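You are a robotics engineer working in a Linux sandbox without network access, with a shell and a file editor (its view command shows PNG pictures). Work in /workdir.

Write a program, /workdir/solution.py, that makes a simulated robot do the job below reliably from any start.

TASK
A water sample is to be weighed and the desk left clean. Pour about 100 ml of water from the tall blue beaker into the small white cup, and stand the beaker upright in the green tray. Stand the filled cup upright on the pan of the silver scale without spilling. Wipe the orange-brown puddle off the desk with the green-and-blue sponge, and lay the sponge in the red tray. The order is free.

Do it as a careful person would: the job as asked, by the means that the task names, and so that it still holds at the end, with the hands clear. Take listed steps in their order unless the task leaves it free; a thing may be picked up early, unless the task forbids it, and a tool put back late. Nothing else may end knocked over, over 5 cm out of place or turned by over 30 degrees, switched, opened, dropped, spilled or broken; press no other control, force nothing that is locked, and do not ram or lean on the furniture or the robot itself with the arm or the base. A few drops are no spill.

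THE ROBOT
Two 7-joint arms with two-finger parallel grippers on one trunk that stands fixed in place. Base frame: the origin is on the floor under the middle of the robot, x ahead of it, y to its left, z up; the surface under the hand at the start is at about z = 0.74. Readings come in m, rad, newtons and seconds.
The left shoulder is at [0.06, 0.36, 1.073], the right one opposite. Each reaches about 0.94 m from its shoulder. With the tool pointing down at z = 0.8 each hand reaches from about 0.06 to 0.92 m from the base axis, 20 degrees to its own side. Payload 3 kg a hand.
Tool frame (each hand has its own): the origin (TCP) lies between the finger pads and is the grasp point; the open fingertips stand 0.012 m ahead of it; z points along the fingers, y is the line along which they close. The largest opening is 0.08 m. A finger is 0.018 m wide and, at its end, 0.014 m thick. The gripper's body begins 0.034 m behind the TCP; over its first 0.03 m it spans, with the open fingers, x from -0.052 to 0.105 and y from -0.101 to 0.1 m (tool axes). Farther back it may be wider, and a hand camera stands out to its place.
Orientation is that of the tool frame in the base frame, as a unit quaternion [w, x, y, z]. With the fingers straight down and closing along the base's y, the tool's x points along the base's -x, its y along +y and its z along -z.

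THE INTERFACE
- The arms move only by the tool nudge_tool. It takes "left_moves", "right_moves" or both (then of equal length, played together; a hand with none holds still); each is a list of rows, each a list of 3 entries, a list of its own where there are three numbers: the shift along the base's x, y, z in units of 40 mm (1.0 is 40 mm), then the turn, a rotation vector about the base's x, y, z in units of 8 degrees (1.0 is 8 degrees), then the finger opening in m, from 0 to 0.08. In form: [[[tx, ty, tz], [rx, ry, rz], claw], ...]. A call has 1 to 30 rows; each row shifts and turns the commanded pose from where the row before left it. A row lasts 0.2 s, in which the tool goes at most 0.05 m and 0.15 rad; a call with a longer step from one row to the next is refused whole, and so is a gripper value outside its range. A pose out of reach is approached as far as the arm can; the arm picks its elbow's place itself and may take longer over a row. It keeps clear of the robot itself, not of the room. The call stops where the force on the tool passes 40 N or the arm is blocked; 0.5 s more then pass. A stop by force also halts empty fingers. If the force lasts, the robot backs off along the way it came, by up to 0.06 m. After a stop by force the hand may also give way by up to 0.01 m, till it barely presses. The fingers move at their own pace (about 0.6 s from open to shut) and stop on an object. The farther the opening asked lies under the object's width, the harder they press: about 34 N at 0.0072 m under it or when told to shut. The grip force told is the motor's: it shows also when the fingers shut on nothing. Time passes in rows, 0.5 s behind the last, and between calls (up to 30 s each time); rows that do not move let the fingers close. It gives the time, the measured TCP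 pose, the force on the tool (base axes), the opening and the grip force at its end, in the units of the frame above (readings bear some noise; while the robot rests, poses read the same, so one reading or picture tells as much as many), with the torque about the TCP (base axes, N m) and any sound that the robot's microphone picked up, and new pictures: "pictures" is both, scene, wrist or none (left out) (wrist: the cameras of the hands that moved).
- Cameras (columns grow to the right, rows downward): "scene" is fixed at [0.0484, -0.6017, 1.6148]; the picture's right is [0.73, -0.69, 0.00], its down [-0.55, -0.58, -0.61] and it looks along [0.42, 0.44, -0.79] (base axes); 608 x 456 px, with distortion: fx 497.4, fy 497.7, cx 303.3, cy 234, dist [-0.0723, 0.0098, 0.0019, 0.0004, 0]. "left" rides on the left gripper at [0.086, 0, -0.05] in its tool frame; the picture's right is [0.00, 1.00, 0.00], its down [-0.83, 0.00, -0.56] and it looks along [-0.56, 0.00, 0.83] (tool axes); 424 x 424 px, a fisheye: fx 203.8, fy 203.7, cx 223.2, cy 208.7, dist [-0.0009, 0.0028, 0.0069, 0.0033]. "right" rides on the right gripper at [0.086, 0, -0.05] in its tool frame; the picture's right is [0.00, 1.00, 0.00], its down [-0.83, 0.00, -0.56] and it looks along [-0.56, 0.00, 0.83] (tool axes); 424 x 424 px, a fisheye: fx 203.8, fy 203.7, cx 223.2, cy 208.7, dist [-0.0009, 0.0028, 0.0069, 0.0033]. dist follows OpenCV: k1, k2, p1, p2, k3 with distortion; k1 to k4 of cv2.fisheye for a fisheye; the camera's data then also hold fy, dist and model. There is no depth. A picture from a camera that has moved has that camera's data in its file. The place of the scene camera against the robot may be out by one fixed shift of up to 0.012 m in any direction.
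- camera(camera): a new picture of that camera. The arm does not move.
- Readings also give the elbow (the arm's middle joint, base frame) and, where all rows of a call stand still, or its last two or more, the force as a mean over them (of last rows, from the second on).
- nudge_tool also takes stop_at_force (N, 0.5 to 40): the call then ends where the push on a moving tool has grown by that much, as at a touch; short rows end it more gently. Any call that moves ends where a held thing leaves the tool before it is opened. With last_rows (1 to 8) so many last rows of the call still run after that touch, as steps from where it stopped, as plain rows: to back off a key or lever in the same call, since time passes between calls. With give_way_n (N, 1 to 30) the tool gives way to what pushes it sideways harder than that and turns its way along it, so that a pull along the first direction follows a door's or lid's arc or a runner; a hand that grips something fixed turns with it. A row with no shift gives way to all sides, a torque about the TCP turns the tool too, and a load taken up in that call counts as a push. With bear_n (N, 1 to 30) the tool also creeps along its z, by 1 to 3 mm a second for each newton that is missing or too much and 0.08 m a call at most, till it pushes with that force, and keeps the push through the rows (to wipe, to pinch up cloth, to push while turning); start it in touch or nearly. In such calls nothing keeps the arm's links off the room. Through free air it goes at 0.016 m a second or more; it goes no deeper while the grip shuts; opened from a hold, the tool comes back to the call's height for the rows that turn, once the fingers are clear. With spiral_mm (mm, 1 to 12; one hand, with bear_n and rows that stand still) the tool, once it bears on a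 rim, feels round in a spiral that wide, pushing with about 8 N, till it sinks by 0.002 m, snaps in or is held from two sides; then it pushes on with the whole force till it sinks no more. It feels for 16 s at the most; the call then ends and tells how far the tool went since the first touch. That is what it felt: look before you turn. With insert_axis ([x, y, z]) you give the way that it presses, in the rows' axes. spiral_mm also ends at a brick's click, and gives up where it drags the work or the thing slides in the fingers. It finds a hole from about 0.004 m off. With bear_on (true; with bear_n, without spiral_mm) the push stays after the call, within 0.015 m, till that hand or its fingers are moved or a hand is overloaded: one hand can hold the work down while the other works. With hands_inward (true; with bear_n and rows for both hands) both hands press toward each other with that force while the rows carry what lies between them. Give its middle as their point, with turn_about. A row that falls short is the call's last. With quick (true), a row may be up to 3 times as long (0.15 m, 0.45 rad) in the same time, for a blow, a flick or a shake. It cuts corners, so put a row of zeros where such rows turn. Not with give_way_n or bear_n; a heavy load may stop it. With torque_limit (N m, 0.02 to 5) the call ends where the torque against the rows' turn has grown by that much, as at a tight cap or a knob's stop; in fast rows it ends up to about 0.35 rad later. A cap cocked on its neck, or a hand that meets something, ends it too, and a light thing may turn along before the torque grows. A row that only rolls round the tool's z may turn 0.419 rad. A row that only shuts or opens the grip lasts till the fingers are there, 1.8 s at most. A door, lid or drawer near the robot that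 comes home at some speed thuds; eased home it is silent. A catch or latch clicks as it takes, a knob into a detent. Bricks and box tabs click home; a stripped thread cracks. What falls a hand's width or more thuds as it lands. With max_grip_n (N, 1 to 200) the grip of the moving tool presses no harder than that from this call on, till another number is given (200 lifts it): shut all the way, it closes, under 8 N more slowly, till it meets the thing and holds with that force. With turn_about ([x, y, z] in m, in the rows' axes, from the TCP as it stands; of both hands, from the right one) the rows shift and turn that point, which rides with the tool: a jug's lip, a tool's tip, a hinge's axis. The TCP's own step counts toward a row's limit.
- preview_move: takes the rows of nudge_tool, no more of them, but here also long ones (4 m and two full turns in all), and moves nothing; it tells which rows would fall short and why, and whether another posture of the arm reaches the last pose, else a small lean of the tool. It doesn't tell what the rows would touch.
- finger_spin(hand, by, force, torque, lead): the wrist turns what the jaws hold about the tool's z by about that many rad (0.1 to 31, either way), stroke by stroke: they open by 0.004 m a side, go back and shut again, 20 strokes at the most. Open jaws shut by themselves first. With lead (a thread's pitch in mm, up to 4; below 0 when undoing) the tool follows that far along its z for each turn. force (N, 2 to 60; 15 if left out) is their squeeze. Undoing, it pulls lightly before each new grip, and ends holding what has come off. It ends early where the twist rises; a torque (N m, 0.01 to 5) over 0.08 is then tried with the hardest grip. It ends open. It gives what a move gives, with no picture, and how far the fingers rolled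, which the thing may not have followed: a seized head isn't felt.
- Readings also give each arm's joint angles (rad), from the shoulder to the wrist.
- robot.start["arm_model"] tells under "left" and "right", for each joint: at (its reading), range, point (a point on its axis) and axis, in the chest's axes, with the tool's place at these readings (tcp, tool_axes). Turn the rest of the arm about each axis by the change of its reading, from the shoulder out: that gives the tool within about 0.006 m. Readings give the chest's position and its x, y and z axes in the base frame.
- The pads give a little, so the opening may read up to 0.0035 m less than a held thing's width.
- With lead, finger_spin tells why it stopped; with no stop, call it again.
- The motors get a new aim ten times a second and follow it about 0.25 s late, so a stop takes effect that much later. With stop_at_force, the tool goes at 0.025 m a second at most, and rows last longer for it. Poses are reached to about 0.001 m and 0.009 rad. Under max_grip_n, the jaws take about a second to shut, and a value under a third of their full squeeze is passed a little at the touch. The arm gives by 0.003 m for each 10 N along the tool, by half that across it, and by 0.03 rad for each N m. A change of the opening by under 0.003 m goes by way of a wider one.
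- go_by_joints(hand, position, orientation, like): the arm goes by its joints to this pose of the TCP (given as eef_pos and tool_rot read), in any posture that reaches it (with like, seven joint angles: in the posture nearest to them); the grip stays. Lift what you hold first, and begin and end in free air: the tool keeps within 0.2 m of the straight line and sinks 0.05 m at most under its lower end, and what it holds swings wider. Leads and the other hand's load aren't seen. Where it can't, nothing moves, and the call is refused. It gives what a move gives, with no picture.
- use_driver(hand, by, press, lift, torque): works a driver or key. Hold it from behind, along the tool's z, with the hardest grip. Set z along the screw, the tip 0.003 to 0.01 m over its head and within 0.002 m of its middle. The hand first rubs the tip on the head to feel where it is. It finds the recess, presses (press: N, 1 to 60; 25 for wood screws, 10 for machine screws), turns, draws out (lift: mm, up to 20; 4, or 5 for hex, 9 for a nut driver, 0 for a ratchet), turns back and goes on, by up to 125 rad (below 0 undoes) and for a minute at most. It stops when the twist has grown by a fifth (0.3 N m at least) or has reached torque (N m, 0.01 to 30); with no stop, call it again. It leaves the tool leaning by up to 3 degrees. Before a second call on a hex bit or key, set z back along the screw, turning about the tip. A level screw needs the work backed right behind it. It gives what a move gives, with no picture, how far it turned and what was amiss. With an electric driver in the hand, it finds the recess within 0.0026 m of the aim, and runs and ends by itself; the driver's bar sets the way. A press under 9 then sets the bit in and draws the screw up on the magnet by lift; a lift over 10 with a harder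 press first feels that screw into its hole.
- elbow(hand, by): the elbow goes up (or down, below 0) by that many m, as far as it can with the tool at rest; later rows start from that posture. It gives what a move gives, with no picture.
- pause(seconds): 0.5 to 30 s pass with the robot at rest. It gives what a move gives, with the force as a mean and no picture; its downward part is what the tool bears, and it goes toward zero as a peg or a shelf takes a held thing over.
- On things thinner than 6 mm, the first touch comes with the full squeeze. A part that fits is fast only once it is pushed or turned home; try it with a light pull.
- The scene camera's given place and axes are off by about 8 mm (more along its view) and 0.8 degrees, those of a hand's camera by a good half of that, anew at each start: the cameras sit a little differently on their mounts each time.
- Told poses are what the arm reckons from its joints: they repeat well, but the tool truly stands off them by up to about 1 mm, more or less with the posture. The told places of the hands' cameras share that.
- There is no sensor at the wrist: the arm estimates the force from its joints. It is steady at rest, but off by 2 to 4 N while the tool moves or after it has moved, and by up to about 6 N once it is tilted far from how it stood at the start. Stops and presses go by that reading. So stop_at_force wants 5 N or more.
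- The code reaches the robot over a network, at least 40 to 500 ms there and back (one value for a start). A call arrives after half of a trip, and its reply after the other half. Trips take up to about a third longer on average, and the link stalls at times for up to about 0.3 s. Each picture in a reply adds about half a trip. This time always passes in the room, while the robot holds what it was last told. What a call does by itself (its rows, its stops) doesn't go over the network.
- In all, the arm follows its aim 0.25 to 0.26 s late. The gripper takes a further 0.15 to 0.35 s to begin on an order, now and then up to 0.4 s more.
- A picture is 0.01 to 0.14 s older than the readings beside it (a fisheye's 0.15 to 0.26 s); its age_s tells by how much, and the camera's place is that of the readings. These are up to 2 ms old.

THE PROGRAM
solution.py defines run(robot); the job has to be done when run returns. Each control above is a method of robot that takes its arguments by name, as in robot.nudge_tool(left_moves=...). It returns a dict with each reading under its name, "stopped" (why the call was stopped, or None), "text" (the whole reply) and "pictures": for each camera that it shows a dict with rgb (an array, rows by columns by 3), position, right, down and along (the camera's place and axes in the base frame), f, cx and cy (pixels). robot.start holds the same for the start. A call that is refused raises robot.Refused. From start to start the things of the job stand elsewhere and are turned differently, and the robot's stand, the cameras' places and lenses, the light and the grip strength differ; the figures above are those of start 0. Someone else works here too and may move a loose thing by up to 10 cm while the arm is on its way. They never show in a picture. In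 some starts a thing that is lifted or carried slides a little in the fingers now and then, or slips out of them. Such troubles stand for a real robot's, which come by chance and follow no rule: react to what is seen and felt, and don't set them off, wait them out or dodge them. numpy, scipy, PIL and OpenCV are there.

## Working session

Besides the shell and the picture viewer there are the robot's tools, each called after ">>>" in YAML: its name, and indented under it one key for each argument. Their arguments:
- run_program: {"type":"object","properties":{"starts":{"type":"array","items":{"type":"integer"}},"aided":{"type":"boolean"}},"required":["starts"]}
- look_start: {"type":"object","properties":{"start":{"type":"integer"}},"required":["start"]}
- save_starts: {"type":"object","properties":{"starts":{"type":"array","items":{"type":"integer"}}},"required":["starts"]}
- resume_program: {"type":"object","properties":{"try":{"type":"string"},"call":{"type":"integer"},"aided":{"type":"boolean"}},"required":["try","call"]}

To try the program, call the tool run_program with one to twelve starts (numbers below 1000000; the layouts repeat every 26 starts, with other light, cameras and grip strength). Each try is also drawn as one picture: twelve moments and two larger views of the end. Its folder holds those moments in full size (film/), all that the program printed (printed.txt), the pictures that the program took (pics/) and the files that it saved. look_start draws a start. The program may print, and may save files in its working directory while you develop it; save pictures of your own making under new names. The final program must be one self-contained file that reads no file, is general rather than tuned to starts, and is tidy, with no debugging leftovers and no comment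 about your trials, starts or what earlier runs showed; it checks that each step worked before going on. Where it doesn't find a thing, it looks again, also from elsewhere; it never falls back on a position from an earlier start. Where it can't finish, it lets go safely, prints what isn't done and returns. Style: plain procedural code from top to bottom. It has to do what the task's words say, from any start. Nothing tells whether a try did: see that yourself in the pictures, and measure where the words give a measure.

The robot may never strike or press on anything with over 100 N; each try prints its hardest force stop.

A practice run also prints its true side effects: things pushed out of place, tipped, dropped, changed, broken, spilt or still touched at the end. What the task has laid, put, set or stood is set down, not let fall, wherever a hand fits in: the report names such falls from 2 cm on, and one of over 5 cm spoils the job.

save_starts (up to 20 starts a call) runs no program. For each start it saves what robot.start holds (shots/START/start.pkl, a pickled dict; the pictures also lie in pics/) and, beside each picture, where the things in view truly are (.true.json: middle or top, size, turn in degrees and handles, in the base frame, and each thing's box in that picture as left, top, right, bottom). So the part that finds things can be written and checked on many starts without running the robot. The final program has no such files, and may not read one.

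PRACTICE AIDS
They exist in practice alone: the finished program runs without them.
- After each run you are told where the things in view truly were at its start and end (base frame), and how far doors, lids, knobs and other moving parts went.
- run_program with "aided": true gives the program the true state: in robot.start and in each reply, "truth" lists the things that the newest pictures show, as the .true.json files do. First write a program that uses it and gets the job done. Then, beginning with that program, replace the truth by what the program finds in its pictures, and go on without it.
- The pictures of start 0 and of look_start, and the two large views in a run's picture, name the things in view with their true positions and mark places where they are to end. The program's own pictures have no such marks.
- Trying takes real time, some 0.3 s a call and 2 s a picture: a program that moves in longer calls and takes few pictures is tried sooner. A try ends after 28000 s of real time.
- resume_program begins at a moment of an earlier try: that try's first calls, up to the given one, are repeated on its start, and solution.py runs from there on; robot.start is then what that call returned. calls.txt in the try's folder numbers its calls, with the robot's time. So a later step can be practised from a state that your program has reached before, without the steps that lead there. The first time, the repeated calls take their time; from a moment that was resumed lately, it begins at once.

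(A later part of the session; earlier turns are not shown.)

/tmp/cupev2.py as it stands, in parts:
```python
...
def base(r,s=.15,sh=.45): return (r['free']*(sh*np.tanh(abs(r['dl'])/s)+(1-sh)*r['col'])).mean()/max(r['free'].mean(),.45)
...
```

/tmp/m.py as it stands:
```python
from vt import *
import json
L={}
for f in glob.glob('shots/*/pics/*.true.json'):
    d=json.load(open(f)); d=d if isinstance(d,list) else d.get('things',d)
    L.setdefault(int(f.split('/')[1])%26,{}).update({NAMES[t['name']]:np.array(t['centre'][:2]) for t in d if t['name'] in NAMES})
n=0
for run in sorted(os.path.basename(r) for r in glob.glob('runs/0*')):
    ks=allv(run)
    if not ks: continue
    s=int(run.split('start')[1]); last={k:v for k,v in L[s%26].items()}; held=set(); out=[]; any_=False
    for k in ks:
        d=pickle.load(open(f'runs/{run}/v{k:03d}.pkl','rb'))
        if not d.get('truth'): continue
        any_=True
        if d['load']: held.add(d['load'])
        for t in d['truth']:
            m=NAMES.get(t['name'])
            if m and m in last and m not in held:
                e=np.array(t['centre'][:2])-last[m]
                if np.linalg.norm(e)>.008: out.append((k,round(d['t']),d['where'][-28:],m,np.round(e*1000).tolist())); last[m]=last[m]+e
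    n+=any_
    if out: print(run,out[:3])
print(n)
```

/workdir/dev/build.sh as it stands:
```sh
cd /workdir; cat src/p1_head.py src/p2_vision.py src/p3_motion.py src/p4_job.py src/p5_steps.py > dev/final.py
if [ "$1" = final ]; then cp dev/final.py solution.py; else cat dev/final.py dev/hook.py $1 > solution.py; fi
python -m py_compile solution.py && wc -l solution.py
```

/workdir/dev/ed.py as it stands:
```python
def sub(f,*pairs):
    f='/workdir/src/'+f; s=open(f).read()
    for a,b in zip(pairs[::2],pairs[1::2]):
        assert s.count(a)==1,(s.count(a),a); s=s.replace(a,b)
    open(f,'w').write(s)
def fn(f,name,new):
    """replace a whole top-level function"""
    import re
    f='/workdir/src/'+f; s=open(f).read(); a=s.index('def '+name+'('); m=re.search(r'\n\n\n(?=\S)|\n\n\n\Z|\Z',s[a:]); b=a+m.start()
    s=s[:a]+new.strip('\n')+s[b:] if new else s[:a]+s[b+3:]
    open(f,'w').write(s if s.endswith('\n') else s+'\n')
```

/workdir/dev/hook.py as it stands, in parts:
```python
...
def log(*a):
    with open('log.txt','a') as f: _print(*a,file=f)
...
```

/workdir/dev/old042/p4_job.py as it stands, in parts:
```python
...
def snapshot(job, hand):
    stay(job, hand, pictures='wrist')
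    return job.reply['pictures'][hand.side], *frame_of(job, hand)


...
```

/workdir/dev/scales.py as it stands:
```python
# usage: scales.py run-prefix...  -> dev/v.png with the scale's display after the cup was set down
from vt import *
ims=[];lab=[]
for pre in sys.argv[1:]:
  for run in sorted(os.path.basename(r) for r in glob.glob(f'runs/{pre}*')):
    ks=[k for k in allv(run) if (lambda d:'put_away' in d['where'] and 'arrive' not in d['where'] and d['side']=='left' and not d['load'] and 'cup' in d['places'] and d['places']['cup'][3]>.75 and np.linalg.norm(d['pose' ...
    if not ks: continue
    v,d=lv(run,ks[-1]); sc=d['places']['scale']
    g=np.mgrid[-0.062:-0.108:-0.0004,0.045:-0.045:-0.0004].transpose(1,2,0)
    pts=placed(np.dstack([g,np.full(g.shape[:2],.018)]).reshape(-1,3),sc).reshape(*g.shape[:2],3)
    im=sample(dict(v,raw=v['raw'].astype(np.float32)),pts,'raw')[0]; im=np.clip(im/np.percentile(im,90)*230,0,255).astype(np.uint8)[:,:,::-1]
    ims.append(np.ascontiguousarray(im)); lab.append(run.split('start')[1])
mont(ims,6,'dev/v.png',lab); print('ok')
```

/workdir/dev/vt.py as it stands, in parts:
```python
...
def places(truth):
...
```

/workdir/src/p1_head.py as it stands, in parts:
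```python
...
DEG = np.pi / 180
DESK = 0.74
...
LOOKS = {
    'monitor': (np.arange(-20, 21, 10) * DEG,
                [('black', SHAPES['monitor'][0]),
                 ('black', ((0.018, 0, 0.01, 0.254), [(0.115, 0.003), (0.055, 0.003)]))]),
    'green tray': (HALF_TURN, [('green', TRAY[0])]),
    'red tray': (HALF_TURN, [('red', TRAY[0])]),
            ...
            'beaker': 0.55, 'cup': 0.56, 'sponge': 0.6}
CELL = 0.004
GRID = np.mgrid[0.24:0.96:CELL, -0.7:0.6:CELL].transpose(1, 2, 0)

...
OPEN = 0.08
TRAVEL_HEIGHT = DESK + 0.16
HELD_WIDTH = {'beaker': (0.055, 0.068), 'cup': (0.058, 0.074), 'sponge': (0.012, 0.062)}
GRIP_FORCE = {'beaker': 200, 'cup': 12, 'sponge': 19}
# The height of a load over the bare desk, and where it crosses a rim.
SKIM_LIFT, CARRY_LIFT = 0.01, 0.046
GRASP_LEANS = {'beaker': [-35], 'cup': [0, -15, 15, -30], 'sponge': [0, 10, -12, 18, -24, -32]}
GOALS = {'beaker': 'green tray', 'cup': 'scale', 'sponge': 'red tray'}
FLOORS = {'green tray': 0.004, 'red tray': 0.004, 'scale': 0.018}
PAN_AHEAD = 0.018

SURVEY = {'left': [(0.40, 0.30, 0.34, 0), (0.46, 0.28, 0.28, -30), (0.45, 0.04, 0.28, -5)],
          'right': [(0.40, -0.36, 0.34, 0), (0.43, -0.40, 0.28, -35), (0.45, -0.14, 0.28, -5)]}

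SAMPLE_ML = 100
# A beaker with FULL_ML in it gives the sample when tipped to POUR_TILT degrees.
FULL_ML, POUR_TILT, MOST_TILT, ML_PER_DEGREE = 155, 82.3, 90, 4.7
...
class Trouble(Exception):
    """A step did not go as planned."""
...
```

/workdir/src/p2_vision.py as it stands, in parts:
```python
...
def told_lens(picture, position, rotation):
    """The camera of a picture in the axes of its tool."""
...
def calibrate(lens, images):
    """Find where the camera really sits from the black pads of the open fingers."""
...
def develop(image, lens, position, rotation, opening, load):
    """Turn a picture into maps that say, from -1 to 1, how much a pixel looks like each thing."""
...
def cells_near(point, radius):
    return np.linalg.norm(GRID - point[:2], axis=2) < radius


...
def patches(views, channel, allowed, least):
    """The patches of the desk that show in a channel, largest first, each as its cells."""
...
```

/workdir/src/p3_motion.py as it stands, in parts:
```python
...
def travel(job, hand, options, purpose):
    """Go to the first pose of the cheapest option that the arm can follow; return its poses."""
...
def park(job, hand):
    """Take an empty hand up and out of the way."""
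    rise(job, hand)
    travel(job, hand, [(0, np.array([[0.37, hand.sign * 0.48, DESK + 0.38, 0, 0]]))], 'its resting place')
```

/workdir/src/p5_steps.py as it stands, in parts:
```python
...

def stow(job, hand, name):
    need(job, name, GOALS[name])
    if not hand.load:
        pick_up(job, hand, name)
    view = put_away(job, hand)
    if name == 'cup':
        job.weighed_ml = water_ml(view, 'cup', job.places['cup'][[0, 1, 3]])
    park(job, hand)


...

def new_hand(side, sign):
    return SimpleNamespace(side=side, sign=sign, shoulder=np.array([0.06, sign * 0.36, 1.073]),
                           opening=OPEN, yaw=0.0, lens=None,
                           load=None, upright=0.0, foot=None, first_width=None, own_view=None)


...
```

View /workdir/dev/v.png

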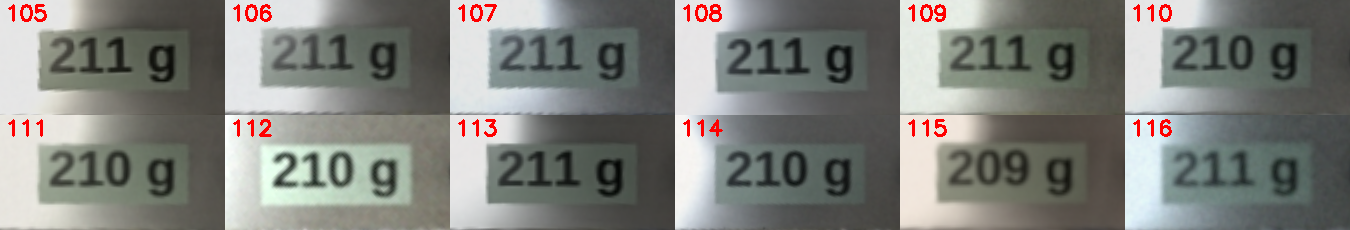

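```bash
cd /workdir; grep -E "HOLD cup|dw cup|inhand|check_grip|!!" runs/043_start113/log.txt | cut -c1-180 | tail -16; grep -h "dw " runs/043*/log.txt | awk '{print $2,$3}' | sort | uniq -c; sh dev/build.sh final; sed -n '445,900p' solution.py
```

```text
    inhand v11 [-1.80e+00 -1.00e-01 -1.04e+02] err [ 0.5 -0.2 -0.6]
    inhand v12 [  -2.1    0.2 -103.3] err [ 0.4 -0.9 -0.2]
    inhand v13 [-3.600e+00 -1.000e-01 -1.033e+02] err [ 0.8 -1.   0.1]
    inhand v14 [  -2.9   -0.4 -103.7] err [ 0.7 -1.  -0.4]
  t141 HOLD cup stow>pick_up>move [ 1.4  0.5 23.2] tilt 1 top -781 lean 0 w 0.0686
    dw cup 1.1 lift 9 [ 0.49 -0.12]
    inhand v18 [  0.7   1.5 -62.6] err [ 2.2  0.8 -0.2]
  t146 stow>put_away>arrive>travel>carry>check_grip>set_down>touch_down {'stop_at_force': 5} stop=stopped in row 6 (left hand):  z=0.8026 F=[-0.2, -0.9, -4.2] w=0.0686 
!! Trying to stand the cup on the scale: the cup slid in the left hand
  t217 HOLD cup stow>pick_up>move [-0.4  0.1 16.5] tilt 0 top -789 lean 0 w 0.0676
    dw cup 0.0 lift 10 [ 0.49 -0.12]
    dw cup 0.0 lift 10 [0.53 0.07]
    inhand v27 [  4.6   0.4 -56.6] err [ 4.2 -0.5 -0.9]
    dw cup 0.0 lift 44 [0.53 0.07]
    inhand v28 [  4.4   0.4 -56.5] err [ 4.8  0.  -1. ]
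!! Done.
      4 beaker -0.1
     25 beaker -0.2
      4 beaker -0.4
      8 beaker -0.7
     52 beaker 0.0
      1 beaker 0.7
      1 beaker 1.1
     33 cup 0.0
      1 cup 1.1
1222 solution.py
    slices = np.linspace(bottom, heights[scores.argmax()], 50)
    return 1e6 * np.mean(np.pi * inner_radius(name, slices) ** 2) * (slices[-1] - bottom)


# ---------------------------------------------------------------- the hand and its load

def frame_of(job, hand):
    """The measured position and axes of a tool."""
    w, x, y, z = job.reply[hand.side + '_tool_rot']
    return np.array(job.reply[hand.side + '_eef_pos']), Rotation.from_quat([x, y, z, w]).as_matrix()


def pose_of(job, hand):
    position, axes = frame_of(job, hand)
    yaw = np.arctan2(-axes[0, 1], axes[1, 1])
    yaw += 2 * np.pi * np.round((hand.yaw - yaw) / (2 * np.pi))
    return np.array([*position, yaw, np.arctan2(-axes[2, 0], -axes[2, 2])])


def width_of(job, hand):
    return job.reply[hand.side + '_gripper_width']


def grip_offset(name, lean):
    """From the grasp point to the foot of an upright thing, at yaw 0: as deep as the gripper's body allows."""
    if name == 'sponge':
        return np.array([0, 0, -0.022])
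    radius = SHAPES[name][0][1][-1][1]
    ahead = 0.0035 * np.sin(lean)
    depth = min(0.023, (0.0314 - (radius - abs(ahead)) * abs(np.sin(lean))) / np.cos(lean))
    return np.array([ahead, 0, depth - height_of(name)])


def holding(hand, name, lean):
    """The hand as it would be with a thing in it."""
    return SimpleNamespace(**{**vars(hand), 'load': name, 'upright': lean, 'foot': grip_offset(name, lean)})


def standing_pose(hand, point, yaw):
    """The pose at which the load stands upright with its foot at a point."""
    return np.array([*(point - about_z(yaw) @ hand.foot), yaw, hand.upright])


def load_solids(hand):
    """The hull of what a hand holds, in tool axes."""
    if not hand.load:
        return []
    return [(part_points(SHAPES[hand.load][0]) + hand.foot) @ rotation_of([0, 0, 0, 0, hand.upright])]


def raised(job, hand):
    """The present pose, with a load at least high enough to cross a rim."""
    pose = pose_of(job, hand)
    return pose + UP * max(DESK + CARRY_LIFT - hand.foot[2] - pose[2], 0) if hand.load else pose


def holds(job, hand, name):
    least, most = HELD_WIDTH[name]
    return least < width_of(job, hand) < most and 'left the tool' not in str(job.reply['stopped'])


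def has_slid(job, hand):
    """Whether a vessel was seen to have sunk in the fingers, or its taper holds them farther apart."""
    return (hand.foot[2] < grip_offset(hand.load, hand.upright)[2] - 0.007
            or width_of(job, hand) > hand.first_width + 0.0005)


# ---------------------------------------------------------------- planning

def clearance(job, hand, poses, target=None, below=()):
    """For each pose, the least gap between the hand with its load and the things on the desk.

    The target is left out; the things named in below may be touched by fingers and load.
    """
    axes = rotation_of(poses)
    half = (np.mean(HELD_WIDTH[hand.load]) if hand.load else OPEN) / 2
    tips = [(0, side * (half + out), z, 0.01) for side in (1, -1) for out, z in ((0.006, 0.002), (0.02, -0.022))]
    balls = np.vstack([BODY, tips, *[np.c_[solid[::2], np.zeros(len(solid[::2]))] for solid in load_solids(hand)]])
    centres = poses[:, None, :3] + balls[:, :3] @ axes.transpose(0, 2, 1)
    gaps = (centres[:, :len(BODY), 2] - BODY[:, 3]).min(1) - DESK
    for name, place in job.places.items():
        if name in (target, hand.load):
            continue
        count = len(BODY) if name in below else len(balls)
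        x, y = own_axes(centres[:, :count], place)
        z = centres[:, :count, 2] - place[3]
        for part in SHAPES[name]:
            aside = beside(part, x, y)
            over = np.maximum(part[1][0][0] - z, z - part[1][-1][0])
            gap = np.hypot(np.maximum(aside, 0), np.maximum(over, 0)) + np.minimum(np.maximum(aside, over), 0)
            gaps = np.minimum(gaps, (gap - balls[:count, 3]).min(1) - 0.006 * (name == 'monitor'))
    return gaps


def twist_of(hand, poses):
    """How far the last joint is turned from the middle of its range, roughly."""
    heading = np.arctan2(poses[..., 1] - hand.shoulder[1], poses[..., 0] - hand.shoulder[0])
    return poses[..., 3] - heading + hand.sign * 45 * DEG


def strain(hand, poses):
    """For each pose, how hard it is for the arm: 0 with ease, infinite out of reach."""
    along = rotation_of(poses)[:, :, 2]
    flange = poses[:, :3] - WRIST_BACK * along
    home = hand.shoulder - flange
    home -= along * (home * along).sum(1)[:, None]
    wrist = flange + WRIST_ASIDE * home / np.linalg.norm(home, axis=1)[:, None]
    reach = np.linalg.norm(wrist - hand.shoulder, axis=1)
    twist = np.abs(twist_of(hand, poses))
    excess = np.array([(reach - 0.64) / 0.035, (0.325 - reach) / 0.05, (twist - 115 * DEG) / (20 * DEG),
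                       (0.3 - flange[:, 0]) / 0.05])
    return np.where(excess.max(0) < 2, (np.maximum(excess, 0) ** 2).sum(0), np.inf)


def cost_of(job, hand, poses, least_gap=0.004, **contact):
    """For each pose, its strain plus a price for being close to things; infinite if too close."""
    gaps = clearance(job, hand, poses, **contact)
    return strain(hand, poses) + np.where(gaps > least_gap, (np.maximum(0.035 - gaps, 0) / 0.012) ** 2, np.inf)


def yaws_at(hand, point, step=15):
    """Yaws at even steps (degrees) over the range of the last joint."""
    return np.arange(-150, 151, step) * DEG - twist_of(hand, np.array([*point[:2], 0, 0, 0]))


def option(job, hand, keys, extra=0, **contact):
    """A way to do something, as (cost, key poses); the hand travels to the first of them."""
    keys = np.array(keys)
    turning = 0.3 * abs(keys[0, 3] - hand.yaw)
    return cost_of(job, hand, keys, **contact).max() + extra + turning, keys


def ranked(options):
    return sorted((item for item in options if np.isfinite(item[0])), key=lambda item: item[0])


def routes(job, hand, goal):
    """The best few ways to a pose, each as the key poses after the present one."""
    start = raised(job, hand)
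    least_gap = min(0.004, clearance(job, hand, start[None])[0] - 0.002)
    ends = np.nan_to_num(cost_of(job, hand, np.array([start, goal]), least_gap), posinf=9)

    def priced(keys):
        poses = between([start, *keys], 0.02, 0.15)
        costs = cost_of(job, hand, poses, least_gap)
        hoist = bool(hand.load) * (poses[:, 2].max() - max(start[2], goal[2]))
        return len(poses) + costs.sum() + 5 * max(costs.max() - ends.max(), 0) + 400 * max(hoist, 0), keys, costs.max()

    ways = [priced([goal])]
    if ways[0][2] > ends.max() + 0.5:
        dice = np.random.default_rng(0)
        for _ in range(160):
            spot = (start + goal) / 2 + dice.normal(0, 0.04 + 0.1 * dice.random(), 5) * [1, 1, 0, 0, 0]
            spot[2] = max(start[2], goal[2]) + dice.choice([0, 0, 0, 0.03, 0.11])
            shares = np.sort(np.clip(dice.uniform(-0.5, 1.5, 2), 0, 1))
            ways.append(priced([np.r_[spot[:3], start[3:] + share * (goal - start)[3:]] for share in shares] + [goal]))
    return [way[1] for way in ranked(ways)[:3]]


# ---------------------------------------------------------------- moving

def rows_through(job, hand, poses):
    """The rows that lead from the measured pose through the poses."""
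    position, axes = frame_of(job, hand)
    shifts = np.diff([position, *poses[:, :3]], axis=0) / 0.04
    frames = Rotation.from_matrix([axes, *rotation_of(poses)])
    turns = (frames[1:] * frames[:-1].inv()).as_rotvec() / (8 * DEG)
    return [[shift.tolist(), turn.tolist(), hand.opening] for shift, turn in zip(shifts, turns)]


def nudge(job, hand, rows, **settings):
    """Play rows; make sure that the load is still held, and tell why the call stopped, if it did."""
    job.reply = job.robot.nudge_tool(**{hand.side + '_moves': rows}, **settings)
    hand.yaw += sum(row[1][2] for row in rows) * 8 * DEG * (not job.reply['stopped'])
    hand.yaw = pose_of(job, hand)[3]
    if hand.load and not holds(job, hand, hand.load):
        raise Trouble(f'the {hand.load} slipped out of the {hand.side} hand')
    return job.reply['stopped']


def stay(job, hand, count=1, **settings):
    return nudge(job, hand, [[[0, 0, 0], [0, 0, 0], hand.opening]] * count, **settings)


def play(job, hand, poses, tolerance=0.007, **settings):
    """Move through closely spaced poses, all the way."""
    for first in range(0, len(poses), 30):
        chunk = poses[first:first + 30]
        stopped = nudge(job, hand, rows_through(job, hand, chunk), **settings)
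        miss = np.abs(pose_of(job, hand) - chunk[-1])
        if stopped or np.linalg.norm(miss[:3]) > tolerance or np.linalg.norm(miss[3:]) > 0.03:
            raise Trouble(f'the {hand.side} hand did not arrive: {stopped or "it fell short"}')


def move(job, hand, *keys, step=None, **settings):
    """Move in straight lines, more gently with a load."""
    usual, turn = (0.018, 0.08) if hand.load in INSIDES else (0.036, 0.11)
    play(job, hand, between([pose_of(job, hand), *keys], step or usual, turn), **settings)


def set_fingers(job, hand, opening, **settings):
    hand.opening = opening
    stay(job, hand, 3, **settings)


def rise(job, hand):
    """Draw an empty hand straight up over all loose things, and let it open wide."""
    pose = pose_of(job, hand)
    if not hand.load and pose[2] < TRAVEL_HEIGHT - 0.002:
        move(job, hand, pose + UP * (TRAVEL_HEIGHT + 0.01 - pose[2]), step=0.02)
    if not hand.load:
        hand.opening = OPEN


def touch_down(job, hand, pose):
    """Lower the load until it touches, at about the height of a pose."""
    move(job, hand, pose + UP * max(pose_of(job, hand)[2] - pose[2], 0.012))
    for force in (5, 7, 9):
        rows = rows_through(job, hand, between([pose_of(job, hand), pose - UP * 0.012], 0.003, 0.05))
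        nudge(job, hand, rows[:30], stop_at_force=force)
        if pose_of(job, hand)[2] < pose[2] + 0.003:
            return


def let_go(job, hand):
    """Open the fingers, only a little if they have lost their load, and note the load as standing below them."""
    name, hand.load = hand.load, None
    if name:
        pose = pose_of(job, hand)
        foot = pose[:3] + about_z(pose[3]) @ hand.foot
        job.places[name] = np.array([foot[0], foot[1], pose[3], floor_at(job.places, foot)])
    width = width_of(job, hand)
    set_fingers(job, hand, width + 0.012 if width < 0.012 else OPEN)


def set_down(job, hand, pose):
    touch_down(job, hand, pose)
    let_go(job, hand)
    rise(job, hand)


# ---------------------------------------------------------------- taking pictures

def snapshot(job, hand):
    stay(job, hand, pictures='wrist')
    return job.reply['pictures'][hand.side], *frame_of(job, hand)


def seat_vessel(hand, position, axes):
    """Note from its rim how a vessel sits in the fingers, in which it may have slid."""
    frame = axes @ rotation_of([0, 0, 0, 0, hand.upright]).T
    rim = part_points(SHAPES[hand.load][0])[32:]
    channel = LOOKS[hand.load][1][0][0]

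    def fit(foot, widths=(3, 8)):
        return contrast(hand.own_view, position + (rim + foot) @ frame.T, channel, widths)[0]

    foot = max(hand.foot - np.outer(np.arange(0, 0.033, 0.004), UP[:3]), key=fit)
    foot = climb(lambda foot: fit(foot, (1, 2)), climb(fit, foot, 0.003), 0.001)
    if fit(foot) > 0.5 and np.linalg.norm((foot - hand.foot)[:2]) < 0.012:
        hand.foot = foot


def look(job, hand):
    """A view of the desk past the hand and its load."""
    picture, position, axes = snapshot(job, hand)
    view = develop(picture['rgb'], hand.lens, position, axes, width_of(job, hand), load_solids(hand))
    if hand.load in INSIDES:
        hand.own_view = dict(view, free=np.ones_like(view['free']))
        seat_vessel(hand, position, axes)
    return view


# ---------------------------------------------------------------- travelling

def reachable(job, hand, keys):
    rows = rows_through(job, hand, between([pose_of(job, hand), *keys], 9, 1.0))
    return 'would fall short' not in job.robot.preview_move(**{hand.side + '_moves': rows[:30]})['text']


def check_grip(job, hand):
    """Stand a vessel down for a new grasp if it has slid and the desk below is free."""
    if not has_slid(job, hand):
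        return
    look(job, hand)
    name, pose = hand.load, pose_of(job, hand)
    pose[2] = DESK - hand.foot[2]
    if clearance(job, hand, pose[None])[0] > 0.002:
        set_down(job, hand, pose)
        raise Trouble(f'the {name} slid in the {hand.side} hand')


def carry(job, hand, way):
    """Take a vessel along a way: close over the desk as far as that is free, and higher only if it is well held."""
    check_grip(job, hand)
    start = raised(job, hand)
    high = np.array([start, *between([start, *way], 0.018, 0.08)])
    low = high + np.outer(DESK + SKIM_LIFT - hand.foot[2] - high[:, 2], UP)
    free = np.argmin([*np.isfinite(cost_of(job, hand, low, 0.02)), False])
    if free > 3:
        move(job, hand, *low[:free])
        check_grip(job, hand)
        high = high[free - 1:]
    if len(high) > 2:
        move(job, hand, high[0])
        look(job, hand)
        check_grip(job, hand)
    move(job, hand, *high)


def travel(job, hand, options, purpose):
    """Go to the first pose of the cheapest option that the arm can follow; return its poses."""
    for _, keys in ranked(options)[:12]:
        for way in routes(job, hand, keys[0]):
            if reachable(job, hand, [*way, *keys[1:]]):
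                if hand.load in INSIDES:
                    carry(job, hand, way)
                else:
                    move(job, hand, raised(job, hand), *way)
                return keys
    raise Trouble(f'the {hand.side} hand has no clear way to {purpose}')


def park(job, hand):
    """Take an empty hand up and out of the way."""
    rise(job, hand)
    travel(job, hand, [(0, np.array([[0.37, hand.sign * 0.48, DESK + 0.38, 0, 0]]))], 'its resting place')


# ---------------------------------------------------------------- keeping track of things

def survey(job):
    """Look over the whole desk with both hands, and note where everything is."""
    views = []
    for hand in (job.left, job.right):
        shots = []
        for x, y, z, lean in SURVEY[hand.side]:
            travel(job, hand, [(0, np.array([[x, y, DESK + z, 0, lean * DEG]]))], 'look over the desk')
            shots.append(snapshot(job, hand))
        park(job, hand)
        if hand.lens is None:
            hand.lens = calibrate(told_lens(*shots[0]), [picture['rgb'] for picture, _, _ in shots])
        views += [develop(picture['rgb'], hand.lens, position, axes, OPEN, []) for picture, position, axes in shots]
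    for name in LOOKS:
        place = locate(views, name, job.places)
        if place is not None:
            job.places[name] = place
    if job.spill is None:
        job.puddles = patches(views, 'orange', True, 30)[:1]
        job.spill = job.puddles[0].mean(0) if job.puddles else None
    elif not job.puddles:
        job.puddles = patches(views, 'orange', cells_near(job.spill, 0.12), 4)


def need(job, *names):
    for name in names:
        if name not in job.places:
            raise Trouble(f'the {name} has not been found')


def observe(job, hand, target):
    """Take a picture, find the target in it and note other things that have moved; None if it is not seen."""
    views = [look(job, hand)]
    for name, known in job.places.items():
        if name not in (target, hand.load, 'monitor'):
            score, share = match(views, name, known, (3, 5))[0]
            if share > 0.6 and score < 0.3 * share:
                place = locate(views, name, job.places, 0.14)
                if place is not None and match(views, name, place)[0, 1] > 0.6:
                    job.places[name] = place
    place = locate(views, target, job.places, 0.14)
    if place is None:
        return None
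    job.places[target] = place
    return views[0]


def viewpoints(job, hand, spot, distance, avoid=None):
    """Options for aiming a hand's camera, past its load, at a spot on the desk, if need be from a new side."""
    aim = hand.lens['axes'][2] - 0.45 * bool(hand.load) * hand.lens['axes'][1]
    lowest = DESK + CARRY_LIFT - hand.foot[2] if hand.load else TRAVEL_HEIGHT
    options = []
    for lean in [hand.upright] if hand.load else [-15 * DEG, 5 * DEG]:
        for yaw in yaws_at(hand, spot):
            to_spot = rotation_of([0, 0, 0, yaw, lean]) @ (hand.lens['eye'] + distance * aim / np.linalg.norm(aim))
            x, y, z = [*spot[:2], DESK] - to_spot
            same = avoid is not None and abs(yaw - avoid) < 40 * DEG
            options.append(option(job, hand, [[x, y, max(z, lowest), yaw, lean]], 3 * same))
    return options


def search(job, hand, name):
    """Look for a thing from other places until it is seen; return that view."""
    rise(job, hand)
    for distance in (0.17, 0.3) if hand.load else (0.28, 0.36):
        travel(job, hand, viewpoints(job, hand, job.places[name], distance, hand.yaw), f'look for the {name}')
        view = observe(job, hand, name)
        if view:
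            return view
    raise Trouble(f'the {name} is not to be seen')


def arrive(job, hand, name, make_options, tolerance):
    """Travel to a thing, and follow it until a picture shows it where it was expected."""
    for _ in range(6):
        expected = job.places[name]
        keys = travel(job, hand, make_options(), f'the {name}')
        view = observe(job, hand, name)
        if view is None:
            search(job, hand, name)
        elif np.linalg.norm((job.places[name] - expected)[:2]) < tolerance:
            return keys + [*(job.places[name] - expected)[:2], 0, 0, 0], view
    raise Trouble(f'the {name} does not stay in one place')


# ---------------------------------------------------------------- picking up and putting away

def goal_options(job, hand):
    """Options for setting the load down in its tray or on the scale's pan; the sponge may go in one end first."""
    support = GOALS[hand.load]
    spots = {'scale': [0], 'green tray': [0, -0.04, 0.04], 'red tray': [0, -0.015, 0.015, -0.032, 0.032]}[support]
    footprint, slants = load_solids(hand)[0][:32], [0]
    if hand.load == 'sponge':
        footprint = np.vstack([footprint, [(x, y, 0) for x in (-0.009, 0.009) for y in (-0.05, 0.05)]])
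        slants = np.array([0, -8, 8, -16, 16]) * DEG
    options = []
    for x in spots:
        point = placed([x + PAN_AHEAD * (support == 'scale'), 0, FLOORS[support]], job.places[support])
        for yaw in yaws_at(hand, point):
            pose = standing_pose(hand, point, yaw)
            feet = pose[:3] + footprint @ rotation_of(pose).T
            room = -beside(SHAPES[support][0], *own_axes(feet, job.places[support])).max()
            for slant in slants if room > 0.012 else []:
                keys = [pose + [0, 0, lift + 0.045 * abs(slant), 0, slant]
                        for lift in (CARRY_LIFT - FLOORS[support], 0)]
                options.append(option(job, hand, keys, 50 * max(0.04 - room, 0) + 25 * abs(slant), below=[support]))
    return options


def grasp_options(job, hand, name):
    """Options for a grasp (look, hover, grasp) from which the thing can also be taken to its goal."""
    place = job.places[name]
    point = place[[0, 1, 3]]
    if name == 'sponge':
        turns = [(place[2] + half * np.pi + skew, 12 * abs(skew)) for half in range(-3, 4) for skew in (0, -0.35, 0.35)]
    else:
        turns = [(yaw, 0) for yaw in yaws_at(hand, point)]
    options = []
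    for lean in np.array(GRASP_LEANS[name]) * DEG:
        loaded = holding(hand, name, lean)
        later = min([40] + [cost for cost, _ in goal_options(job, loaded)]) if GOALS[name] in job.places else 0
        for yaw, price in turns:
            grasp = standing_pose(loaded, point, yaw)
            hover = grasp + UP * (0.028 + height_of(name) + loaded.foot[2])
            keys = [hover + UP * max(TRAVEL_HEIGHT - hover[2], 0), hover, grasp]
            options.append(option(job, hand, keys, later + price + 3 * abs(lean),
```

```bash
cd /workdir; grep -h "survey missing" runs/03[5-9]*/log.txt runs/04*/log.txt | awk '{print $4,$5}' | sed "s/{.*//" | sort | uniq -c; cd src; cat > /tmp/e.py <<'E'
from ed import *
fn('p4_job.py','survey','''
def look_around(job, shift):
    """Views of the whole desk from both hands."""
    views = []
    for hand in (job.left, job.right):
        shots = []
        for x, y, z, lean in np.add(SURVEY[hand.side], [*shift, 0]):
            travel(job, hand, [(0, np.array([[x, y, DESK + z, 0, lean * DEG]]))], 'look over the desk')
            shots.append(snapshot(job, hand))
        park(job, hand)
        if hand.lens is None:
            hand.lens = calibrate(told_lens(*shots[0]), [picture['rgb'] for picture, _, _ in shots])
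        views += [develop(picture['rgb'], hand.lens, position, axes, OPEN, []) for picture, position, axes in shots]
    return views


def survey(job):
    """Note where everything is; while something is not seen, look again from other places."""
    missing = list(LOOKS)
    for shift in SURVEY_SHIFTS:
        views = look_around(job, shift)
        for name in missing[:]:
            place = locate(views, name, job.places)
            if place is not None:
                job.places[name] = place
                missing.remove(name)
        if job.spill is None:
            job.puddles = patches(views, 'orange', True, 30)[:1]
            job.spill = job.puddles[0].mean(0) if job.puddles else None
        elif not job.puddles:
            job.puddles = patches(views, 'orange', cells_near(job.spill, 0.12), 4)
        if not missing and job.spill is not None:
            return
''')
sub('p1_head.py',"""SURVEY = {'left'""","""# Where the hands look over the desk from: x, y, height, lean in degrees.
SURVEY = {'left'""","""(0.45, -0.14, 0.28, -5)]}
""","""(0.45, -0.14, 0.28, -5)]}
SURVEY_SHIFTS = [(0, 0, 0), (-0.02, -0.06, -0.04), (-0.01, 0.06, 0.03)]
""","""CELL = 0.004
""","""
# The desk as a grid of cells.
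CELL = 0.004
""","""TRAVEL_HEIGHT = DESK + 0.16
HELD_WIDTH""","""TRAVEL_HEIGHT = DESK + 0.16
# The height of a load over the bare desk, and where it crosses a rim.
SKIM_LIFT, CARRY_LIFT = 0.01, 0.046

# How each thing is held (opening, newtons, leans in degrees), and where it is to end.
HELD_WIDTH""","""'sponge': 19}
# The height of a load over the bare desk, and where it crosses a rim.
SKIM_LIFT, CARRY_LIFT = 0.01, 0.046
""","""'sponge': 19}
""","""FLOORS = {""","""# The height at which a thing stands on each support, and the pan's offset from the scale's middle.
FLOORS = {""")
sub('p5_steps.py',"""def new_hand(side, sign):
""",'''def new_hand(side, sign):
    """The state of a hand; upright is the lean at which its load stands, foot the way from the TCP to its base."""
''',"""def stow(job, hand, name):
""",'''def stow(job, hand, name):
    """Take a thing to its goal and clear the hand away."""
''')
E
PYTHONPATH=../dev:$PYTHONPATH python /tmp/e.py; cd ..; cat > dev/blind.py <<'E'

# ---- development: hide a thing from the first surveys, pour short, break off a pour
import os
_k=int(os.getcwd().split('start')[-1]); _rounds=[0]
_la=look_around
def look_around(job,shift):
    _rounds[0]+=1; log('  AROUND',shift); return _la(job,shift)
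_loc=locate
def locate(views,name,places,radius=None):
    if radius is None and _rounds[0]<=1+_k%2: return None
    return _loc(views,name,places,radius)
if _k%3==0: POUR_TILT=78.0
if _k%3==1:
    _play=play; _once=[]
    def play(job,hand,poses,*a,**k):
        if hand.load=='beaker' and poses[:,4].max()-hand.upright>70*DEG and not _once:
            _once.append(1); job.tipped=True; raise Trouble('test')
        return _play(job,hand,poses,*a,**k)
E
sh dev/build.sh dev/blind.py; python dev/lint.py
```

```text
    108 [] 
1322 solution.py
unused local likely_places {'score'}
unused {'run'}
blank runs []
```

>>> run_program:
  starts: [117,118,120,121,126,129]
  aided: true

```text
start 117: the program ran to its end; ended at 384 s after 248 calls; force stops 0; side effects: none; picture: runs/044_start117/film.png
truly, at the start (base frame, m): blue beaker middle [0.358, -0.088, 0.8], turned -91.0 degrees; small white cup middle [0.58, 0.091, 0.779], turned 100.0 degrees; green pass tray middle [0.463, -0.455, 0.752], turned -106.0 degrees; kitchen scale pan top [0.673, 0.27, 0.758], turned -90.0 degrees; sponge middle [0.422, 0.36, 0.756]; red rework tray middle [0.755, 0.04, 0.752], turned 90.0 degrees; small monitor middle [0.764, -0.304, 0.932], turned 90.0 degrees; kitchen scale tare button middle [0.569, 0.215, 0.759], slid to -0.0 (shut 0.0, open 0.002); kitchen scale middle [0.655, 0.27, 0.749], turned -90.0 degrees
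truly, at the end (base frame, m): blue beaker middle [0.463, -0.455, 0.804], turned 126.0 degrees; small white cup middle [0.673, 0.27, 0.797], turned 105.0 degrees; green pass tray middle [0.463, -0.455, 0.752], turned -106.0 degrees; kitchen scale pan top [0.673, 0.27, 0.758], turned -90.0 degrees; sponge middle [0.756, 0.07, 0.76]; red rework tray middle [0.755, 0.04, 0.752], turned 90.0 degrees
truly, parts that move: kitchen scale tare button slides from 0 (shut) to 2 (open) mm: -0 at the start, -0 to -0 on the way, -0 at the end
Trying to pour the sample: the beaker slid in the right hand
Done.

start 118: the program ran to its end; ended at 398 s after 222 calls; force stops 0; side effects: none; picture: runs/044_start118/film.png
truly, at the start (base frame, m): blue beaker middle [0.582, -0.311, 0.8], turned -106.0 degrees; small white cup middle [0.484, -0.043, 0.779], turned -165.0 degrees; green pass tray middle [0.357, -0.378, 0.752], turned -19.0 degrees; kitchen scale pan top [0.685, 0.22, 0.758], turned -90.0 degrees; sponge middle [0.426, 0.255, 0.756]; red rework tray middle [0.767, -0.01, 0.752], turned 90.0 degrees; small monitor middle [0.776, -0.354, 0.932], turned 90.0 degrees; kitchen scale tare button middle [0.581, 0.165, 0.759], slid to -0.0 (shut 0.0, open 0.002); kitchen scale middle [0.667, 0.22, 0.749], turned -90.0 degrees
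truly, at the end (base frame, m): blue beaker middle [0.357, -0.38, 0.804], turned -97.0 degrees; small white cup middle [0.685, 0.22, 0.797], turned -165.0 degrees; green pass tray middle [0.357, -0.378, 0.752], turned -19.0 degrees; kitchen scale pan top [0.685, 0.22, 0.758], turned -90.0 degrees; sponge middle [0.768, 0.021, 0.76]; red rework tray middle [0.767, -0.01, 0.752], turned 90.0 degrees
truly, parts that move: kitchen scale tare button slides from 0 (shut) to 2 (open) mm: -0 at the start, -0 to -0 on the way, -0 at the end
Trying to pour the sample: test
Done.

start 120: the program ran to its end; ended at 341 s after 182 calls; force stops 0; side effects: none; picture: runs/044_start120/film.png
truly, at the start (base frame, m): blue beaker middle [0.621, -0.288, 0.8], turned -106.0 degrees; small white cup middle [0.573, -0.072, 0.779], turned -65.0 degrees; green pass tray middle [0.419, -0.276, 0.752], turned -30.0 degrees; kitchen scale pan top [0.731, 0.27, 0.758], turned -90.0 degrees; sponge middle [0.354, 0.195, 0.756]; red rework tray middle [0.813, 0.04, 0.752], turned 90.0 degrees; kitchen scale tare button middle [0.627, 0.215, 0.759], slid to -0.0 (shut 0.0, open 0.002); kitchen scale middle [0.713, 0.27, 0.749], turned -90.0 degrees; small monitor middle [0.822, -0.304, 0.932], turned 90.0 degrees
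truly, at the end (base frame, m): blue beaker middle [0.42, -0.275, 0.804], turned -86.0 degrees; small white cup middle [0.729, 0.27, 0.797], turned -63.0 degrees; green pass tray middle [0.419, -0.276, 0.752], turned -30.0 degrees; kitchen scale pan top [0.731, 0.27, 0.758], turned -90.0 degrees; sponge middle [0.812, 0.074, 0.76]; red rework tray middle [0.813, 0.04, 0.752], turned 90.0 degrees
truly, parts that move: kitchen scale tare button slides from 0 (shut) to 2 (open) mm: -0 at the start, -0 to -0 on the way, -0 at the end
Done.

start 121: the program ran to its end; ended at 482 s after 255 calls; force stops 0; side effects: none; picture: runs/044_start121/film.png
truly, at the start (base frame, m): blue beaker middle [0.523, 0.006, 0.8], turned 178.0 degrees; small white cup middle [0.497, 0.178, 0.779], turned 62.0 degrees; green pass tray middle [0.64, -0.301, 0.752], turned 81.0 degrees; kitchen scale pan top [0.738, 0.27, 0.758], turned -90.0 degrees; sponge middle [0.333, 0.386, 0.756]; red rework tray middle [0.82, 0.04, 0.752], turned 90.0 degrees; small monitor middle [0.83, -0.304, 0.932], turned 90.0 degrees; kitchen scale tare button middle [0.634, 0.215, 0.759], slid to -0.0 (shut 0.0, open 0.002); kitchen scale middle [0.72, 0.27, 0.749], turned -90.0 degrees
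truly, at the end (base frame, m): blue beaker middle [0.634, -0.343, 0.804], turned 124.0 degrees; small white cup middle [0.734, 0.27, 0.797], turned 63.0 degrees; green pass tray middle [0.64, -0.301, 0.752], turned 81.0 degrees; kitchen scale pan top [0.738, 0.27, 0.758], turned -90.0 degrees; sponge middle [0.817, 0.073, 0.76]; red rework tray middle [0.82, 0.04, 0.752], turned 90.0 degrees
truly, parts that move: kitchen scale tare button slides from 0 (shut) to 2 (open) mm: -0 at the start, -0 to -0 on the way, -0 at the end
Trying to pour the sample: test
Done.

start 126: the program ran to its end; ended at 341 s after 220 calls; force stops 0; side effects: none; picture: runs/044_start126/film.png
truly, at the start (base frame, m): blue beaker middle [0.477, -0.163, 0.8], turned -74.0 degrees; small white cup middle [0.585, -0.217, 0.779], turned 160.0 degrees; green pass tray middle [0.563, -0.39, 0.752], turned 169.0 degrees; kitchen scale pan top [0.708, 0.17, 0.758], turned -90.0 degrees; sponge middle [0.509, 0.126, 0.756]; red rework tray middle [0.742, -0.021, 0.752], turned 177.0 degrees; kitchen scale tare button middle [0.604, 0.115, 0.759], slid to -0.0 (shut 0.0, open 0.002); small monitor middle [0.8, -0.404, 0.932], turned 90.0 degrees; kitchen scale middle [0.69, 0.17, 0.749], turned -90.0 degrees
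truly, at the end (base frame, m): blue beaker middle [0.561, -0.39, 0.804], turned 45.0 degrees; small white cup middle [0.704, 0.171, 0.797], turned 161.0 degrees; green pass tray middle [0.563, -0.39, 0.752], turned 169.0 degrees; kitchen scale pan top [0.708, 0.17, 0.758], turned -90.0 degrees; sponge middle [0.711, -0.02, 0.76]; red rework tray middle [0.741, -0.021, 0.752], turned 177.0 degrees
truly, parts that move: kitchen scale tare button slides from 0 (shut) to 2 (open) mm: -0 at the start, -0 to -0 on the way, -0 at the end
Trying to pour the sample: the beaker slid in the right hand
Done.

start 129: the program ran to its end; ended at 299 s after 203 calls; force stops 0; side effects: none; picture: runs/044_start129/film.png
truly, at the start (base frame, m): blue beaker middle [0.664, -0.433, 0.8], turned -119.0 degrees; small white cup middle [0.637, -0.094, 0.779], turned 83.0 degrees; green pass tray middle [0.472, -0.442, 0.752], turned 72.0 degrees; kitchen scale pan top [0.738, 0.22, 0.758], turned -90.0 degrees; sponge middle [0.552, 0.142, 0.756]; red rework tray middle [0.82, -0.01, 0.752], turned 90.0 degrees; small monitor middle [0.83, -0.354, 0.932], turned 90.0 degrees; kitchen scale tare button middle [0.634, 0.165, 0.759], slid to -0.0 (shut 0.0, open 0.002); kitchen scale middle [0.72, 0.22, 0.749], turned -90.0 degrees
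truly, at the end (base frame, m): blue beaker middle [0.473, -0.441, 0.804], turned 56.0 degrees; small white cup middle [0.735, 0.221, 0.797], turned 80.0 degrees; green pass tray middle [0.472, -0.442, 0.752], turned 72.0 degrees; kitchen scale pan top [0.738, 0.22, 0.758], turned -90.0 degrees; sponge middle [0.818, 0.021, 0.76]; red rework tray middle [0.82, -0.01, 0.752], turned 90.0 degrees
truly, parts that move: kitchen scale tare button slides from 0 (shut) to 2 (open) mm: -0 at the start, -0 to -0 on the way, -0 at the end
Done.
```

```bash
cd /workdir; export PYTHONPATH=dev:$PYTHONPATH; python dev/scales.py 044; for d in runs/044*; do echo == $d; grep -E "AROUND|NOT SEEN|moved \{'|!! T|SLID|TIP|ML |unreach|missing \['" $d/log.txt | sed -E 's/pose \[[^]]*\]//' | cut -c1-130 | tr '\n' '|' | sed 's/  */ /g'; echo; done; python /tmp/m.py | tail -8
```

```text
ok
== runs/044_start117
 AROUND (0, 0, 0)| AROUND (-0.02, -0.06, -0.04)| AROUND (-0.01, 0.06, 0.03)| ML v21 beaker 154| t116 SLID beaker pour_sample>bring_to_cup>arrive>travel>carry>move [-22. 0.5 50.2] tilt 0 top -800 lean 0 w 0.0642|!! Trying to pour the sample: the beaker slid in the right hand| AROUND (0, 0, 0)| TIP 121 78.0| ML v36 cup 80| ML v36 beaker 81| TIP 121 81.3| ML v38 cup 104| ML v38 beaker 58| ML v46 cup 102| AROUND (0, 0, 0)|
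== runs/044_start118
 AROUND (0, 0, 0)| AROUND (-0.02, -0.06, -0.04)| ML v15 beaker 156| TIP 132 82.3|!! Trying to pour the sample: test| AROUND (0, 0, 0)| ML v27 cup None| ML v27 beaker 154| TIP -43 82.3| t208 SLID beaker pour_sample>tip>tip>move [-20. -0.4 38.3] tilt 1 top -845 lean 0 w 0.0632| ML v29 cup 99| ML v29 beaker 62| ML v37 cup 97| AROUND (0, 0, 0)|
== runs/044_start120
 AROUND (0, 0, 0)| AROUND (-0.02, -0.06, -0.04)| ML v15 beaker 154| TIP 124 78.0| ML v19 cup 77| ML v19 beaker 83| TIP 124 81.9| ML v21 cup 102| ML v21 beaker 58| t199 v28 stow>put_away>arrive scale SEEN err [-0.4 -0.2] moved {'scale': [6.0, 3.0]}| ML v30 cup 104| AROUND (0, 0, 0)|
== runs/044_start121
 AROUND (0, 0, 0)| AROUND (-0.02, -0.06, -0.04)| AROUND (-0.01, 0.06, 0.03)| ML v21 beaker 155| TIP -34 82.3|!! Trying to pour the sample: test| AROUND (0, 0, 0)| ML v33 cup None| ML v33 beaker 155| TIP -34 82.3| ML v35 cup 102| ML v35 beaker 57| ML v43 cup 102| t413 v48 stow>put_away>arrive red tray SEEN err [0. 1.9] moved {'red tray': [-5.0, 6.0]}| AROUND (0, 0, 0)|
== runs/044_start126
 AROUND (0, 0, 0)| AROUND (-0.02, -0.06, -0.04)| ML v15 beaker 154|!! Trying to pour the sample: the beaker slid in the right hand| AROUND (0, 0, 0)| TIP 110 78.0| ML v28 cup 78| ML v28 beaker 84| TIP 110 81.6| ML v30 cup 104| ML v30 beaker 61| t233 v38 stow>put_away cup SEEN err [ 0.4 -1.8] moved {'cup': [-8.0, 4.0]}| ML v38 cup 98| AROUND (0, 0, 0)|
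== runs/044_start129
 AROUND (0, 0, 0)| AROUND (-0.02, -0.06, -0.04)| AROUND (-0.01, 0.06, 0.03)| ML v21 beaker 153| TIP 120 78.0| ML v24 cup 76| ML v24 beaker 84| TIP 120 82.2| ML v26 cup 101| ML v26 beaker 59| t186 v33 stow>put_away>arrive scale SEEN err [-1.5 0.5] moved {'scale': [6.0, -1.0]}| ML v35 cup 101| AROUND (0, 0, 0)|
036_start81 [(19, 147, 'survey>survey', 'cup', [76.0, 41.0]), (19, 147, 'survey>survey', 'scale', [4.0, 13.0])]
040_start72 [(17, 152, 'survey>survey', 'cup', [154.0, 174.0])]
040_start87 [(17, 161, 'survey>survey', 'cup', [41.0, 189.0])]
042_start72 [(18, 163, 'le>make_room_to_pour>observe', 'cup', [54.0, 43.0])]
042_start92 [(14, 86, 'own>put_on_desk>travel>carry', 'cup', [6.0, -6.0]), (15, 105, 'survey>survey', 'cup', [-6.0, 6.0])]
042_start93 [(18, 160, 'survey>survey', 'cup', [60.0, 141.0])]
042_start97 [(14, 85, 'own>put_on_desk>travel>carry', 'cup', [6.0, -7.0]), (15, 104, 'survey>survey', 'cup', [-6.0, 7.0])]
81
```

View /workdir/dev/v.png

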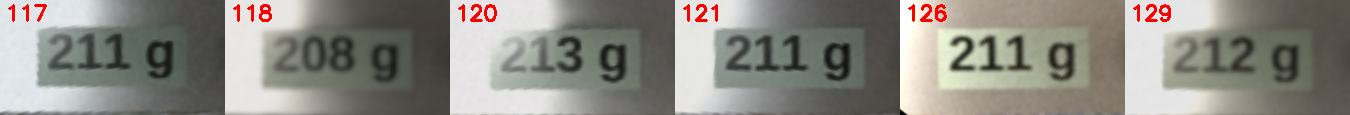

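```bash
cd /workdir; sh dev/build.sh final; cp solution.py dev/final_a.py; grep -nE "truth|open\(|pickle|import |hook" solution.py; md5sum solution.py; ls runs/044_start118/pics | sed -n '7,14p'; ls runs/044_start118/pics | wc -l; ls runs/044_start118/film
```

```text
1242 solution.py
7:from types import SimpleNamespace
9:import cv2
10:import numpy as np
11:from scipy.optimize import minimize
12:from scipy.spatial.transform import Rotation
05f806b154faa08979d68e20f86b3df5  solution.py
011_left.json
011_left.png
014_left.json
014_left.png
018_left.json
018_left.png
024_right.json
024_right.png
104
00_0s.png
01_24s.png
02_41s.png
03_65s.png
04_89s.png
05_108s.png
06_144s.png
07_176s.png
08_220s.png
09_276s.png
10_323s.png
11_398s.png
```

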